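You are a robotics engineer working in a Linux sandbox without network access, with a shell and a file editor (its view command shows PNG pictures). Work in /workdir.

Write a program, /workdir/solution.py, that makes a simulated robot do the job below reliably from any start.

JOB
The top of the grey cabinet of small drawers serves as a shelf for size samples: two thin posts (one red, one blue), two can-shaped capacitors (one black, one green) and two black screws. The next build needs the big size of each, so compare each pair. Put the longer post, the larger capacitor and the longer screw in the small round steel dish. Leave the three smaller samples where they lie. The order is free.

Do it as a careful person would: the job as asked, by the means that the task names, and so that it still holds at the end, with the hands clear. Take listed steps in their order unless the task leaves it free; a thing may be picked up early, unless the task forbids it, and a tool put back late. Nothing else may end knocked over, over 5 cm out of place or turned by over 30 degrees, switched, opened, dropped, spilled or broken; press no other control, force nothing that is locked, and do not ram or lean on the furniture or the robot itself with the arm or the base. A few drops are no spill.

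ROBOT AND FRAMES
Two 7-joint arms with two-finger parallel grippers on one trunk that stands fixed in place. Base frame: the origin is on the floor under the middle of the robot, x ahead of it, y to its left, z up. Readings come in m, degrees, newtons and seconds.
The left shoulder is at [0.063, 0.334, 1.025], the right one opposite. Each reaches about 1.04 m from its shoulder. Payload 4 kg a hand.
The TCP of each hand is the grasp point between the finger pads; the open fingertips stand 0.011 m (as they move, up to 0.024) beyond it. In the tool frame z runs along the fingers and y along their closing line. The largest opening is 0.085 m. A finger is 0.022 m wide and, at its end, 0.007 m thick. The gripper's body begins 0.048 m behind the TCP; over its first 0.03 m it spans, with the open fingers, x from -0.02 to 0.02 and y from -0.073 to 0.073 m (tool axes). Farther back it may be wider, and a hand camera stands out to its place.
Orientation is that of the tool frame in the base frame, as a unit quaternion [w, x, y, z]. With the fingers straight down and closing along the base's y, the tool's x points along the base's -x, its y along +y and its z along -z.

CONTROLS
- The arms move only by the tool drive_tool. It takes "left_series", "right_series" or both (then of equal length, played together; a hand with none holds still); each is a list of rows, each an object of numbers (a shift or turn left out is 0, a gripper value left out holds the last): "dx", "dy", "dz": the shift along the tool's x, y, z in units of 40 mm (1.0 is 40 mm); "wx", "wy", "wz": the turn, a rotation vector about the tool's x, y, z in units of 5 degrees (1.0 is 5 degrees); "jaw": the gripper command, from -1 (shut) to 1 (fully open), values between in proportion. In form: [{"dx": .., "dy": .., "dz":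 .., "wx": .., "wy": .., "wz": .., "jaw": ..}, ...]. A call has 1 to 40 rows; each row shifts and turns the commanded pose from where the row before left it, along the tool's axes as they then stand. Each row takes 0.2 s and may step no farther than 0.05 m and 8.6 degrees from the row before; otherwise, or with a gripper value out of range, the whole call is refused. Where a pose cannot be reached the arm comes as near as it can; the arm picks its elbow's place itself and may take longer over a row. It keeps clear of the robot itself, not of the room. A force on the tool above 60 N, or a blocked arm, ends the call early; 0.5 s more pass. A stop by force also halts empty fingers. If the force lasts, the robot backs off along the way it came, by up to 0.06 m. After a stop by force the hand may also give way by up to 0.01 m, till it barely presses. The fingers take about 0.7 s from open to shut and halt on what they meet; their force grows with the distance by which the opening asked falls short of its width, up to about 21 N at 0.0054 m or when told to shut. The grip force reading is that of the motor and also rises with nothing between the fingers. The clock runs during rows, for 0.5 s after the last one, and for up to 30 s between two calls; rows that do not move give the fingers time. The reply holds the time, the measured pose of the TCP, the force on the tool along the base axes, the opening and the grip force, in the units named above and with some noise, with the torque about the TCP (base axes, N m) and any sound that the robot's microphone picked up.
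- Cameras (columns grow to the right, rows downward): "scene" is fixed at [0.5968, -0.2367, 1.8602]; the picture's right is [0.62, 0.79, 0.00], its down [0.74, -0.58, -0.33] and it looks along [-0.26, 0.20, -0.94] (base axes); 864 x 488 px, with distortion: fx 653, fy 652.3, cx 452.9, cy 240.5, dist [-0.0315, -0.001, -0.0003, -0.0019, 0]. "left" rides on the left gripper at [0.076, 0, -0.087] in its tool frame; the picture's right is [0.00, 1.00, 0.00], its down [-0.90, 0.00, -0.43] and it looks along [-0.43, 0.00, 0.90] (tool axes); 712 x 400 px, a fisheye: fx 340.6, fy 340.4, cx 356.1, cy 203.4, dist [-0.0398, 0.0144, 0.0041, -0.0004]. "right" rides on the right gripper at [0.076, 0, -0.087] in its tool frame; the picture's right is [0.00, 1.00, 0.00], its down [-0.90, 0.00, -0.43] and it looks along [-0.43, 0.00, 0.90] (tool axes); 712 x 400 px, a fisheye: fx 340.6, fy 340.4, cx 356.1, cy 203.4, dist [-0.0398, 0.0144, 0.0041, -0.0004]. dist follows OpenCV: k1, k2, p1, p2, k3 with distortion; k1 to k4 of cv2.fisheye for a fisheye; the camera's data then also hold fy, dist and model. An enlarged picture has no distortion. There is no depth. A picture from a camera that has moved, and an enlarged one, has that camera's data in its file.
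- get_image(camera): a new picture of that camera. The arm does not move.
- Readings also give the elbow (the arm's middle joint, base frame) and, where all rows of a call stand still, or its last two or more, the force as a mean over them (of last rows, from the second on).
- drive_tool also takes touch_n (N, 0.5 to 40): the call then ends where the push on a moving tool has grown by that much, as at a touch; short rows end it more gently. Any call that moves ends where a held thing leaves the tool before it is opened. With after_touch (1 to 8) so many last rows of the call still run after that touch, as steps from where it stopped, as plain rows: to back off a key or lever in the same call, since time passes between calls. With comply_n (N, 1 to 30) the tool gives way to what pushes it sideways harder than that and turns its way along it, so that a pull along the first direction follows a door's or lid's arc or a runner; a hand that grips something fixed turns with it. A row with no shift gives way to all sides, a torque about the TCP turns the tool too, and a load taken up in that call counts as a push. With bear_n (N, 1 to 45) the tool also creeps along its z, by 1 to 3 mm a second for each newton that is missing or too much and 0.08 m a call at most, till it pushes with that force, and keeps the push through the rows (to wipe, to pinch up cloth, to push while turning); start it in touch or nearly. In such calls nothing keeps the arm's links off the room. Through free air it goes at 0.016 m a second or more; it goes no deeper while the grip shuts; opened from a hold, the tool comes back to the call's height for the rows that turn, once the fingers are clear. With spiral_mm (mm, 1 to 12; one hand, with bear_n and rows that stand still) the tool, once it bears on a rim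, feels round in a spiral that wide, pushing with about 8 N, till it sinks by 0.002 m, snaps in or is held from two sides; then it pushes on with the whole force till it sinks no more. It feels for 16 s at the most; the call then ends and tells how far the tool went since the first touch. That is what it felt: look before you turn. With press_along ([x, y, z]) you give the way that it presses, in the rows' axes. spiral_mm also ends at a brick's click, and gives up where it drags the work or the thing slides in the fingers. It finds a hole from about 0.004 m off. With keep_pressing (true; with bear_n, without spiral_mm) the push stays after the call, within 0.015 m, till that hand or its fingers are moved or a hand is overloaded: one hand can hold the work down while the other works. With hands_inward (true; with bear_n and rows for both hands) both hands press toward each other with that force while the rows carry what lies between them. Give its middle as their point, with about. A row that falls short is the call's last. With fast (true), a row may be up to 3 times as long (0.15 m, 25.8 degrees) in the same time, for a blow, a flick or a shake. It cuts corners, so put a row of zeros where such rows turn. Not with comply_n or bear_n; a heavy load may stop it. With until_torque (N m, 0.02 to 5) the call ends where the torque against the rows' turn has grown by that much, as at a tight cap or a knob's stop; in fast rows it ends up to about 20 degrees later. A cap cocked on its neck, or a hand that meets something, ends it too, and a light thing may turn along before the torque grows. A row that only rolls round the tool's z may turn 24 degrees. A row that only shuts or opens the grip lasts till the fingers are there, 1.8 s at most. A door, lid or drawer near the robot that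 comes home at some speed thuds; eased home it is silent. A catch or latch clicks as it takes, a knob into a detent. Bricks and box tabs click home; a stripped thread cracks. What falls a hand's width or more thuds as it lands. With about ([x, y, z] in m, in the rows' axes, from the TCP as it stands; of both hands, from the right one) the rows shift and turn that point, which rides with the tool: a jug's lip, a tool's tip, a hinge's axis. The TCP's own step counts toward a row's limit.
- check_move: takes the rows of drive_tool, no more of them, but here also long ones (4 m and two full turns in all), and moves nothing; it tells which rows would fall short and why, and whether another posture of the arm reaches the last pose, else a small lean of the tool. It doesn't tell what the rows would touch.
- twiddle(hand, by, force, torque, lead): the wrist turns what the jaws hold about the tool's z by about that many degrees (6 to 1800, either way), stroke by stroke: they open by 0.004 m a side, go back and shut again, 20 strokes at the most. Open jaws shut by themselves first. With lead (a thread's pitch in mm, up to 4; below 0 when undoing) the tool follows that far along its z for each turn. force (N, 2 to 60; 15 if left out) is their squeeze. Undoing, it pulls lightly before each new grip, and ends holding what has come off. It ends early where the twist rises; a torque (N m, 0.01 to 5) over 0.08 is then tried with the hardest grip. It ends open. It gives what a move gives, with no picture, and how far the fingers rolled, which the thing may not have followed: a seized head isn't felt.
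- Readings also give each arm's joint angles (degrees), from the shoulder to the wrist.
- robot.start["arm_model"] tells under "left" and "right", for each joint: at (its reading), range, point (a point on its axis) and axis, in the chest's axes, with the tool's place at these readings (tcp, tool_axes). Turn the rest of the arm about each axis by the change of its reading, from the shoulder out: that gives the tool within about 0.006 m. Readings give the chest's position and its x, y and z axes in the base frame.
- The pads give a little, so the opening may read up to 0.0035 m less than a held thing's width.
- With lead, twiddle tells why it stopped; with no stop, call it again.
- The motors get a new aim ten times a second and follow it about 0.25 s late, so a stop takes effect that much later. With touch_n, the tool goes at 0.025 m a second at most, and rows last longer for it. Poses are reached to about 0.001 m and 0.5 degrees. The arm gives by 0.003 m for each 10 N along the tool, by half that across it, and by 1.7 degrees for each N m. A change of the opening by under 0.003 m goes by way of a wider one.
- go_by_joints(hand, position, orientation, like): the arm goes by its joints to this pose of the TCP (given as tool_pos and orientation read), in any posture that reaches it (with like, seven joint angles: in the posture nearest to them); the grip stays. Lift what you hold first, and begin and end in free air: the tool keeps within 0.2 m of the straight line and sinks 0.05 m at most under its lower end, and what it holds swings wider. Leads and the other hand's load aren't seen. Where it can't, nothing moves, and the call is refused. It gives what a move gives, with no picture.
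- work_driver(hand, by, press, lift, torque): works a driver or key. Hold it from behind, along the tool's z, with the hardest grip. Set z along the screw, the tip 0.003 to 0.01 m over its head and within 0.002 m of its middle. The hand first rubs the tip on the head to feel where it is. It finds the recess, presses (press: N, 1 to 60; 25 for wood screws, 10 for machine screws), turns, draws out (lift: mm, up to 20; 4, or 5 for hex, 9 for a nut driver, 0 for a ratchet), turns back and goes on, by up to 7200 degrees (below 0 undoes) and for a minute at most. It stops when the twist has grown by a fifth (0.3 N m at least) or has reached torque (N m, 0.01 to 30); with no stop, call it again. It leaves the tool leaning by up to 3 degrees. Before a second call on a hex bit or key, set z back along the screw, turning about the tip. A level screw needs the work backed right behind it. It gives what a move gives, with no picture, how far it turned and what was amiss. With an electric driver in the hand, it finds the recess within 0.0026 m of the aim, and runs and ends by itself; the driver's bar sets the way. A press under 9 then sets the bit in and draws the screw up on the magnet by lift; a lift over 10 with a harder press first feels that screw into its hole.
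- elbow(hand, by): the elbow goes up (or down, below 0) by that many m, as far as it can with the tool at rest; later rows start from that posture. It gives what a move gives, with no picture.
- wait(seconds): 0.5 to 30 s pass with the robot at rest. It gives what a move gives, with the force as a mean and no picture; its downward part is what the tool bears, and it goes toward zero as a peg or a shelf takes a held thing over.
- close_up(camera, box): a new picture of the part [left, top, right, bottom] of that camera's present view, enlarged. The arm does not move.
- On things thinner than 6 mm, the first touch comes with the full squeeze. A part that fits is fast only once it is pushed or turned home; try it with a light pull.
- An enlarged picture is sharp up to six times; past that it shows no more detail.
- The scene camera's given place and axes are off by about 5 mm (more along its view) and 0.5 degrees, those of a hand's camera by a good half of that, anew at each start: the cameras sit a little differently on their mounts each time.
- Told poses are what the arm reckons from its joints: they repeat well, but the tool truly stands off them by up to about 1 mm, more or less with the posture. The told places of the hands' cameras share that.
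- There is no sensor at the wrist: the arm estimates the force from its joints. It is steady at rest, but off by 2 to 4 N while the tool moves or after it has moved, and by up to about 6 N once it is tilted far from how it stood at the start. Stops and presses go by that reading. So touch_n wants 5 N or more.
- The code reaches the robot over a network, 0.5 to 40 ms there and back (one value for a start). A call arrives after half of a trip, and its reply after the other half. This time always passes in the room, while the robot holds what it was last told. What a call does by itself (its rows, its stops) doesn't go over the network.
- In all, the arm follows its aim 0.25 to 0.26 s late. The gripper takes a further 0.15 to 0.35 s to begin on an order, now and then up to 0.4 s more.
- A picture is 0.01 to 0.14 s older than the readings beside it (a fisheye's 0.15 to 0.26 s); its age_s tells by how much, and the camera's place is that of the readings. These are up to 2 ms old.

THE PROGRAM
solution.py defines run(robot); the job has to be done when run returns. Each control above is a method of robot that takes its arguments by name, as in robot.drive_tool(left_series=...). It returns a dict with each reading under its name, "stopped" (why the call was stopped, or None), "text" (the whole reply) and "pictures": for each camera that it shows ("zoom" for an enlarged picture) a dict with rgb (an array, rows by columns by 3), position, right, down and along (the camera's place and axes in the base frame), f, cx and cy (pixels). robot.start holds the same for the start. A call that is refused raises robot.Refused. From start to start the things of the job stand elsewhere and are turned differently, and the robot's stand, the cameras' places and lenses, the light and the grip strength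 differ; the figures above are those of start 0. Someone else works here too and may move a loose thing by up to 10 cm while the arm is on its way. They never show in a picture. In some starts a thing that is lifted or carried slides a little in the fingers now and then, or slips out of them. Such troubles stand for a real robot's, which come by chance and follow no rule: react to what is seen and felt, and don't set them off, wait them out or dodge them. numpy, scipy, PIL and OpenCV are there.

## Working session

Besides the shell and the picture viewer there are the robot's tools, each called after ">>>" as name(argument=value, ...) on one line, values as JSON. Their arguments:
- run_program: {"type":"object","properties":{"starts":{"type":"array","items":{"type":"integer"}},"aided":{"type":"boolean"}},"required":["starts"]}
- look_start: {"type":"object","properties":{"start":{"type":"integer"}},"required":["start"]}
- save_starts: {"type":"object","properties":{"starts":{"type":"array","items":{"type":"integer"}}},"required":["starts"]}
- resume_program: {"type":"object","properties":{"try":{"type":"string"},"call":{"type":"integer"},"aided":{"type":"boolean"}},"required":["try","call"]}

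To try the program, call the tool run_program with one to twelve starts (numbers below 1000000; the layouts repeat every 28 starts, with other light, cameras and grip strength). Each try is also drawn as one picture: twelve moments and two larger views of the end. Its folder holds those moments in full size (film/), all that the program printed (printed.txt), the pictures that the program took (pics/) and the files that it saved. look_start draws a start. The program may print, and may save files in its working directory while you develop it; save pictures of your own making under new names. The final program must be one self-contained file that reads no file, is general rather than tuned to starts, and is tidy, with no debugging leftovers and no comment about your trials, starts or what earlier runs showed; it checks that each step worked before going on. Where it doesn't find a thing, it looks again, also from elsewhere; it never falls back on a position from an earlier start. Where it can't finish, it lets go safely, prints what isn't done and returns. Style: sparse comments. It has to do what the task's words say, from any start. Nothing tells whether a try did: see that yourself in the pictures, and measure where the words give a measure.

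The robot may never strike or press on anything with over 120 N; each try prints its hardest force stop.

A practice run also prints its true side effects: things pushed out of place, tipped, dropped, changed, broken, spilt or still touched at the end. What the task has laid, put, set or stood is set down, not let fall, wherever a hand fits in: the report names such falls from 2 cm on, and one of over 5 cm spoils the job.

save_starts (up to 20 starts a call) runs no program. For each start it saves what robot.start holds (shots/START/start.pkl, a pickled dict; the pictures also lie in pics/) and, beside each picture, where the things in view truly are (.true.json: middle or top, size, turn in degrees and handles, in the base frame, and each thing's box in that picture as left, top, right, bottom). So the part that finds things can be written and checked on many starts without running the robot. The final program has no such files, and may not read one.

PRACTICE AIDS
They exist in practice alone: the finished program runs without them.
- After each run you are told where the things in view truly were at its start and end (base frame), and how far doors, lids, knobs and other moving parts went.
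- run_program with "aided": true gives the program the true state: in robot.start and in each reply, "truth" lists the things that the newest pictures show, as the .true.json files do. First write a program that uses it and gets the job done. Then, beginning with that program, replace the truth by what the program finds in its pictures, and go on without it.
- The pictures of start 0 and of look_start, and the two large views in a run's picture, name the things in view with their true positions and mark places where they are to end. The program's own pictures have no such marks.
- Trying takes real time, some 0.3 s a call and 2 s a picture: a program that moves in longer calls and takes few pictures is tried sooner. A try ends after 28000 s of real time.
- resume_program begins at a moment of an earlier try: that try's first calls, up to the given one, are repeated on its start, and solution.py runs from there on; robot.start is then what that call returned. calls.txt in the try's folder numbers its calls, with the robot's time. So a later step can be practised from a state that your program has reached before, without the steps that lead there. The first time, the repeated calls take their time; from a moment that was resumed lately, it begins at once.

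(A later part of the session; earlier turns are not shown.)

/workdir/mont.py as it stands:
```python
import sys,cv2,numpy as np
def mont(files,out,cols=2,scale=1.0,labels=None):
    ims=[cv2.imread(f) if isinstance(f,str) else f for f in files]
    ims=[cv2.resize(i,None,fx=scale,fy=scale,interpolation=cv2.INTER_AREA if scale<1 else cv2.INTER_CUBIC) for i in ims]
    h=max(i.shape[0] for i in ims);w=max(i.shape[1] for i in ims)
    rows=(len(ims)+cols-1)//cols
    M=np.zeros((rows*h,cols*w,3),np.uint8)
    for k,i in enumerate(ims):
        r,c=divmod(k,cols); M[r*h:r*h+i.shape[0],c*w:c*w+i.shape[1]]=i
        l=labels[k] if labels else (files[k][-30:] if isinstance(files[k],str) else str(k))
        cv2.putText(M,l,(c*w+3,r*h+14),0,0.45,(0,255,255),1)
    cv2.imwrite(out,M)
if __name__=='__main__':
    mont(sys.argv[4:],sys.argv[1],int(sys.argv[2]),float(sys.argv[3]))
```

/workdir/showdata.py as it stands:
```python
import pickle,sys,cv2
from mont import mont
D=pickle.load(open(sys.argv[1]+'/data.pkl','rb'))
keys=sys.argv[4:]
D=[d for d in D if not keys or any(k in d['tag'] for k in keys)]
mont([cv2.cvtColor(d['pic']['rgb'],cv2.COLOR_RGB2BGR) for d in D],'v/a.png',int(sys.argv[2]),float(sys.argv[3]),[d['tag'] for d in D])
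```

```bash
cd /workdir; sed -e 's/ J \[[^]]*\]//; s/; the commanded pose.*got//; s/the force on the tool changed by as much as was asked/TOUCH/' runs/005_start2/log.txt | cut -c1-200 | head -64; python3 - <<'E'
import pickle
for d in pickle.load(open('/workdir/runs/005_start2/data.pkl','rb')):
    t=d['truth']; print(d['tag'], t['short standoff']['centre'], t['short standoff']['yaw'], t['long standoff']['centre'])
E
python3 showdata.py runs/005_start2 6 0.44
```

```text
l want [0.5, 0.25, 1.0846, -90.0, -0.0, 25.0] err [0.2, 0.2, 0.2, 0.0, 0.2, 0.1] F [-0.3, 0.8, -1.6] w 0.0 30.6 t 3.4  
zoom tips [294, 207, 424, 332] 1739.8 339.6 -6.4 (712, 712, 3)
zoom bench [238, 97, 473, 367] 795.2 357.7 270.6 (712, 712, 3)
r want [0.469, -0.1, 1.196, 0.0, -12.0, 0.0] err [-0.3, 0.7, 0.0, 0.2, 0.1, -0.0] F [-1.7, -1.2, 2.0] w 0.0 33.3 t 9.2  
zoom survey [133, 16, 579, 232] 390.0 356.2 485.9 (712, 712, 3)
r want [0.33, -0.42, 1.2, 0.0, 0.0, 0.0] err [-1.3, -0.5, -0.2, -0.3, -0.2, -0.2] F [-2.4, 0.3, 0.4] w 0.0 33.1 t 11.7  
PICK long standoff [0.491 0.022 1.053] lean 25
l want [0.491, 0.012, 1.0846, -90.0, -0.0, 25.0] err [0.1, -0.0, -0.9, -0.2, -0.0, -0.3] F [0.1, -1.0, -2.9] w 0.0248 0.0 t 13.6  
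zoom hover long standoff [268, 175, 447, 347] 1227.8 349.9 122.5 (712, 712, 3)
l want [0.491, 0.012, 1.0626, -90.0, -0.0, 25.0] err [-0.6, 0.1, 0.3, 0.2, -0.2, -0.2] F [-1.3, 0.9, -2.8] w 0.0248 0.0 t 14.6  
l want [0.491, 0.012, 1.0496, -90.0, -0.0, 25.0] err [0.7, 0.2, 4.7, -0.2, -0.3, 0.7] F [-1.9, -0.5, 3.3] w 0.0252 0.3 t 16.5  
zoom down long standoff [275, 194, 444, 355] 1293.5 340.8 53.9 (712, 712, 3)
l want [0.4917, 0.0122, 1.0548, -90.2493, -0.271, 25.6557] err [0.1, 0.0, -0.5, 0.0, 0.1, -0.1] F [-2.0, -0.6, 3.3] w 0.0252 0.9 t 17.2  
l want [0.4918, 0.0123, 1.0543, -90.2493, -0.1895, 25.5766] err [-0.6, -0.1, 0.2, -0.1, 0.1, -0.3] F [-3.2, -0.4, 3.7] w 0.0051 38.9 t 18.6  
l want [0.491, 0.012, 1.0846, -90.0, -0.0, 25.0] err [1.1, 0.5, -3.3, 0.2, -0.2, 0.2] F [1.1, -0.2, -2.4] w 0.0 31.7 t 19.9  
held at [-22.0, 0.0, 21.0] -90.0 0.0
PICK long standoff [0.492 0.023 1.053] lean 25
l want [0.492, 0.013, 1.0846, -90.0, -0.0, 25.0] err [-0.0, -0.4, -0.5, 0.1, 0.3, -0.2] F [0.8, -0.6, -2.4] w 0.0248 0.0 t 21.1  
zoom hover long standoff [268, 176, 446, 348] 1233.5 352.0 117.5 (712, 712, 3)
l want [0.492, 0.013, 1.0626, -90.0, -0.0, 25.0] err [-0.2, -0.1, 0.4, -0.2, -0.0, 0.2] F [-0.9, 0.1, -2.6] w 0.0248 0.0 t 22.1  
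l want [0.492, 0.013, 1.0496, -90.0, -0.0, 25.0] err [-0.0, 0.1, 4.6, -0.2, 0.0, -0.3] F [-1.3, 0.4, -0.3] w 0.0248 0.1 t 24.2 stopped in row 7 (left hand): TOUCH 
zoom down long standoff [273, 194, 442, 354] 1295.6 349.5 56.3 (712, 712, 3)
l want [0.492, 0.0131, 1.0547, -90.1658, 0.0357, 24.6534] err [0.1, -0.2, -0.5, 0.1, -0.0, 0.0] F [-1.2, 0.5, -0.8] w 0.0248 0.1 t 24.9  
l want [0.4921, 0.0129, 1.0542, -90.083, 0.0179, 24.6707] err [-0.0, -0.0, 0.3, 0.3, -0.2, 0.1] F [-0.6, 0.3, -0.3] w 0.0051 38.3 t 26.2  
l want [0.492, 0.013, 1.0846, -90.0, -0.0, 25.0] err [-0.8, -0.1, -0.6, 0.0, 0.2, 0.0] F [0.2, -0.4, -1.5] w 0.0051 38.1 t 27.5  
held at [-10.0, 0.0, -2.0] -90.0 0.0051
l want [0.429, 0.204, 0.7996, -90.0, -0.0, 25.0] err [0.7, -0.6, 1.4, -0.1, 0.0, -0.0] F [0.0, -1.6, -1.5] w 0.0051 38.0 t 31.7  
zoom dishlow long standoff [226, 149, 449, 366] 944.7 420.7 173.3 (712, 712, 3)
l want [0.429, 0.204, 0.7726, -90.0, -0.0, 25.0] err [-0.4, 0.6, -0.8, -0.1, 0.2, -0.0] F [-1.3, -2.0, -2.5] w 0.0051 39.2 t 32.8  
l want [0.429, 0.204, 0.7526, -90.0, -0.0, 25.0] err [-0.2, 0.5, 5.6, -0.1, 0.2, -0.0] F [-0.9, -1.2, -0.7] w 0.0051 38.4 t 34.8 stopped in row 7 (left hand): TOUCH 
zoom dishin long standoff [190, 130, 474, 400] 682.2 426.3 185.8 (712, 712, 3)
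l want [0.4288, 0.2045, 0.7593, -90.083, 0.1814, 24.9872] err [0.1, -0.1, 0.0, 0.1, -0.0, 0.0] F [-0.6, -1.5, -1.6] w 0.0051 38.1 t 35.6  
l want [0.4289, 0.2044, 0.7593, -90.0, 0.1634, 25.0048] err [0.5, 0.0, -0.3, 0.1, -0.5, -0.0] F [-0.6, 0.0, -1.9] w 0.0099 0.1 t 37.0  
l want [0.441, 0.244, 0.8546, -90.0, -0.0, 25.0] err [-0.6, -0.1, -0.2, 0.2, -0.0, 0.0] F [-0.5, -1.6, -1.7] w 0.0099 0.0 t 38.7  
zoom after long standoff [269, 103, 443, 278] 1313.8 356.2 411.1 (712, 712, 3)
after [0.428 0.214 0.757] -90.0 dish [0.441 0.214 0.759]
PICK long screw [ 0.491 -0.174  1.053] lean 25
l want [0.5, 0.17, 1.0946, -90.0, -0.0, 25.0] err [1.2, -0.2, 0.3, -0.1, 0.3, -0.1] F [-0.1, -0.2, -2.5] w 0.0099 0.0 t 41.2  
l want [0.491, -0.184, 1.0846, -90.0, -0.0, 25.0] err [-0.1, -0.1, 0.6, -0.2, 0.4, -0.2] F [-0.2, -0.9, -2.6] w 0.0228 0.1 t 43.9  
zoom hover long screw [268, 176, 445, 346] 1244.1 353.9 120.2 (712, 712, 3)
l want [0.491, -0.184, 1.0626, -90.0, -0.0, 25.0] err [-0.6, -0.1, 0.7, 0.1, -0.4, 0.4] F [-1.6, -1.0, -2.1] w 0.0228 0.1 t 44.9  
l want [0.491, -0.184, 1.0496, -90.0, -0.0, 25.0] err [0.3, 0.6, 4.6, 0.2, 0.1, -0.0] F [-0.4, -0.1, -1.5] w 0.0228 0.0 t 47.4 stopped in row 7 (left hand): TOUCH 
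zoom down long screw [274, 193, 443, 354] 1294.6 345.2 58.3 (712, 712, 3)
l want [0.4913, -0.1834, 1.0548, -89.7511, 0.109, 24.9875] err [0.0, 0.0, -0.5, 0.0, 0.0, 0.0] F [-0.2, -0.3, -2.0] w 0.0228 0.1 t 48.2  
l want [0.4913, -0.1834, 1.0543, -89.7511, 0.109, 24.9875] err [0.2, -0.5, 0.2, 0.0, 0.0, 0.0] F [0.2, -0.5, -2.3] w 0.0027 35.4 t 49.5  
l want [0.491, -0.184, 1.0846, -90.0, -0.0, 25.0] err [0.8, -0.1, -0.1, -0.2, -0.1, -0.0] F [1.6, -1.2, -1.3] w 0.0027 35.7 t 51.0  
held at [-10.0, -0.0, -3.0] -91.0 0.0027
l want [0.453, 0.204, 0.7996, -90.0, -0.0, 25.0] err [46.0, -129.1, 285.3, 0.2, -0.3, 0.1] F [1.1, 1.2, -2.7] w 0.0 32.3 t 53.3 stopped in row 9 (left hand): the held thing left the tool; the commande
l want [0.499, 0.075, 1.0949, -89.8339, -0.2815, 25.0835] err [-1.9, -4.1, 0.5, -0.3, 0.2, 0.2] F [-1.6, -0.4, -3.0] w 0.0 32.7 t 54.1  
zoom lost long screw [247, 106, 466, 325] 1010.6 354.3 313.7 (712, 712, 3)
PICK long screw [ 0.494 -0.077  1.053] lean 25
l want [0.4938, -0.087, 1.0846, -91.0, 0.4363, 24.9962] err [0.3, -0.3, -0.4, -0.2, -0.1, -0.3] F [0.8, -0.8, -3.7] w 0.0228 0.1 t 55.7  
zoom hover long screw [267, 175, 446, 347] 1227.8 354.2 122.8 (712, 712, 3)
l want [0.4938, -0.087, 1.0626, -91.0, 0.4363, 24.9962] err [0.1, 0.3, -0.1, 0.3, 0.0, 0.3] F [0.0, -1.8, -2.4] w 0.0228 0.1 t 56.7  
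l want [0.4938, -0.087, 1.0496, -91.0, 0.4363, 24.9962] err [0.2, 0.1, 4.6, 0.0, -0.2, 0.3] F [-1.5, -0.5, 2.9] w 0.0231 0.3 t 58.6  
zoom down long screw [272, 193, 441, 355] 1293.5 354.2 56.5 (712, 712, 3)
l want [0.494, -0.0868, 1.0547, -90.9964, 0.2202, 25.3194] err [0.0, 0.0, -0.5, 0.0, 0.0, 0.0] F [-1.8, -0.6, 3.0] w 0.0231 0.3 t 59.3  
l want [0.494, -0.0868, 1.0542, -90.9964, 0.2202, 25.3194] err [-1.5, -1.0, 0.3, -0.3, 0.2, -0.0] F [-3.0, -0.7, 3.1] w 0.0027 35.8 t 60.7  
l want [0.4938, -0.087, 1.0846, -91.0, 0.4363, 24.9962] err [1.2, 0.4, -3.6, -0.1, -0.0, -0.3] F [-1.2, -2.0, -3.3] w 0.0027 35.9 t 62.0  
held at [-10.0, 0.0, -3.0] -92.0 0.0027
l want [0.453, 0.204, 0.7996, -90.0, -0.0, 25.0] err [-1.8, -0.3, -0.2, -0.1, 0.1, -0.1] F [-0.4, -1.8, -2.0] w 0.0027 35.7 t 66.5  
zoom dishlow long screw [262, 148, 486, 367] 939.1 293.6 174.0 (712, 712, 3)
l want [0.453, 0.204, 0.7726, -90.0, -0.0, 25.0] err [0.2, 0.6, 0.6, 0.5, -0.1, 0.0] F [0.2, -1.3, -2.6] w 0.0027 35.8 t 67.5  
l want [0.453, 0.204, 0.7526, -90.0, -0.0, 25.0] err [-0.0, -0.4, 5.5, -0.1, 0.1, -0.1] F [0.1, -0.1, -1.4] w 0.0027 35.2 t 69.5 stopped in row 7 (left hand): TOUCH 
tips [0.551, -0.03, 1.053] -90.0 [0.491, 0.022, 1.053]
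bench [0.551, -0.03, 1.053] -90.0 [0.491, 0.022, 1.053]
survey [0.551, -0.03, 1.053] -90.0 [0.491, 0.022, 1.053]
hover long standoff [0.551, -0.03, 1.053] -90.0 [0.491, 0.022, 1.053]
down long standoff [0.551, -0.03, 1.053] -90.0 [0.491, 0.022, 1.053]
hover long standoff [0.551, -0.03, 1.053] -90.0 [0.492, 0.023, 1.053]
down long standoff [0.551, -0.03, 1.053] -90.0 [0.492, 0.023, 1.053]
dishlow long standoff [0.551, -0.03, 1.053] -90.0 [0.429, 0.213, 0.799]
dishin long standoff [0.551, -0.03, 1.053] -90.0 [0.429, 0.214, 0.757]
after long standoff [0.551, -0.03, 1.053] -90.0 [0.428, 0.214, 0.757]
hover long screw [0.551, -0.03, 1.053] -90.0 [0.428, 0.214, 0.757]
down long screw [0.551, -0.03, 1.053] -90.0 [0.428, 0.214, 0.757]
lost long screw [0.551, -0.03, 1.053] -90.0 [0.428, 0.214, 0.757]
hover long screw [0.551, -0.03, 1.053] -90.0 [0.428, 0.214, 0.757]
down long screw [0.551, -0.03, 1.053] -90.0 [0.428, 0.214, 0.757]
dishlow long screw [0.551, -0.03, 1.053] -90.0 [0.428, 0.214, 0.757]
dishin long screw [0.551, -0.03, 1.053] -90.0 [0.428, 0.214, 0.757]
after long screw [0.551, -0.03, 1.053] -90.0 [0.428, 0.214, 0.757]
hover large capacitor [0.551, -0.03, 1.053] -90.0 [0.428, 0.214, 0.757]
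down large capacitor [0.549, -0.03, 1.053] -88.0 [0.428, 0.214, 0.757]
dishlow large capacitor [0.534, -0.03, 1.053] -99.0 [0.428, 0.214, 0.757]
dishin large capacitor [0.534, -0.03, 1.053] -99.0 [0.428, 0.214, 0.757]
after large capacitor [0.534, -0.03, 1.053] -99.0 [0.428, 0.214, 0.757]
```

View /workdir/v/a.png

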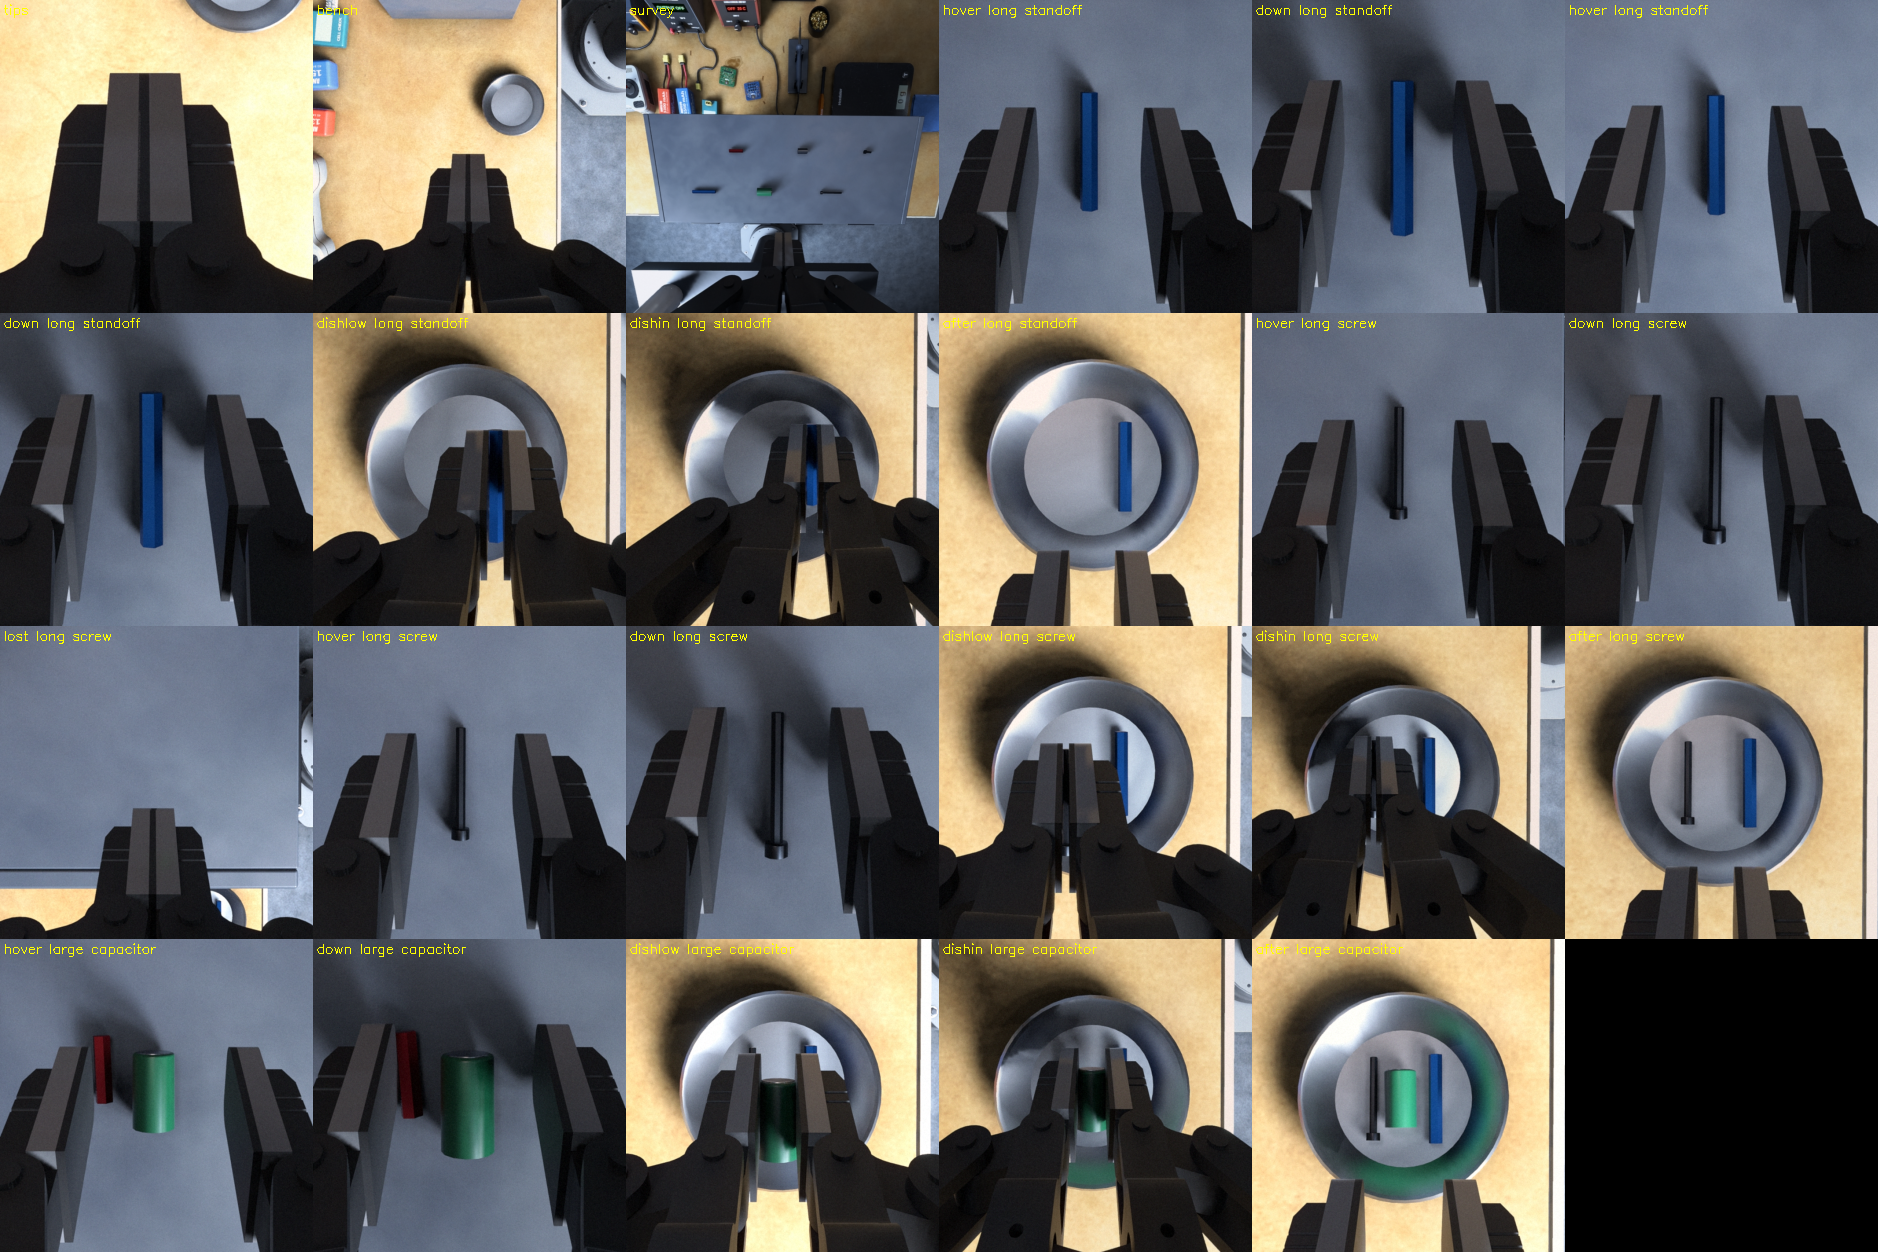

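```bash
cd /workdir
python3 - <<'E'
import pickle,glob,cv2,sys
sys.path.insert(0,'/workdir')
from mont import mont
ims=[];lab=[]
for f in sorted(glob.glob('/workdir/runs/00[45]*/data.pkl')):
    for d in pickle.load(open(f,'rb')):
        if d['tag']=='survey':
            ims.append(cv2.cvtColor(d['pic']['rgb'],cv2.COLOR_RGB2BGR)[235:535]); lab.append(f[14:26])
mont(ims,'/workdir/v/a.png',2,1.25,lab)
E
```

```text
(no output)
```

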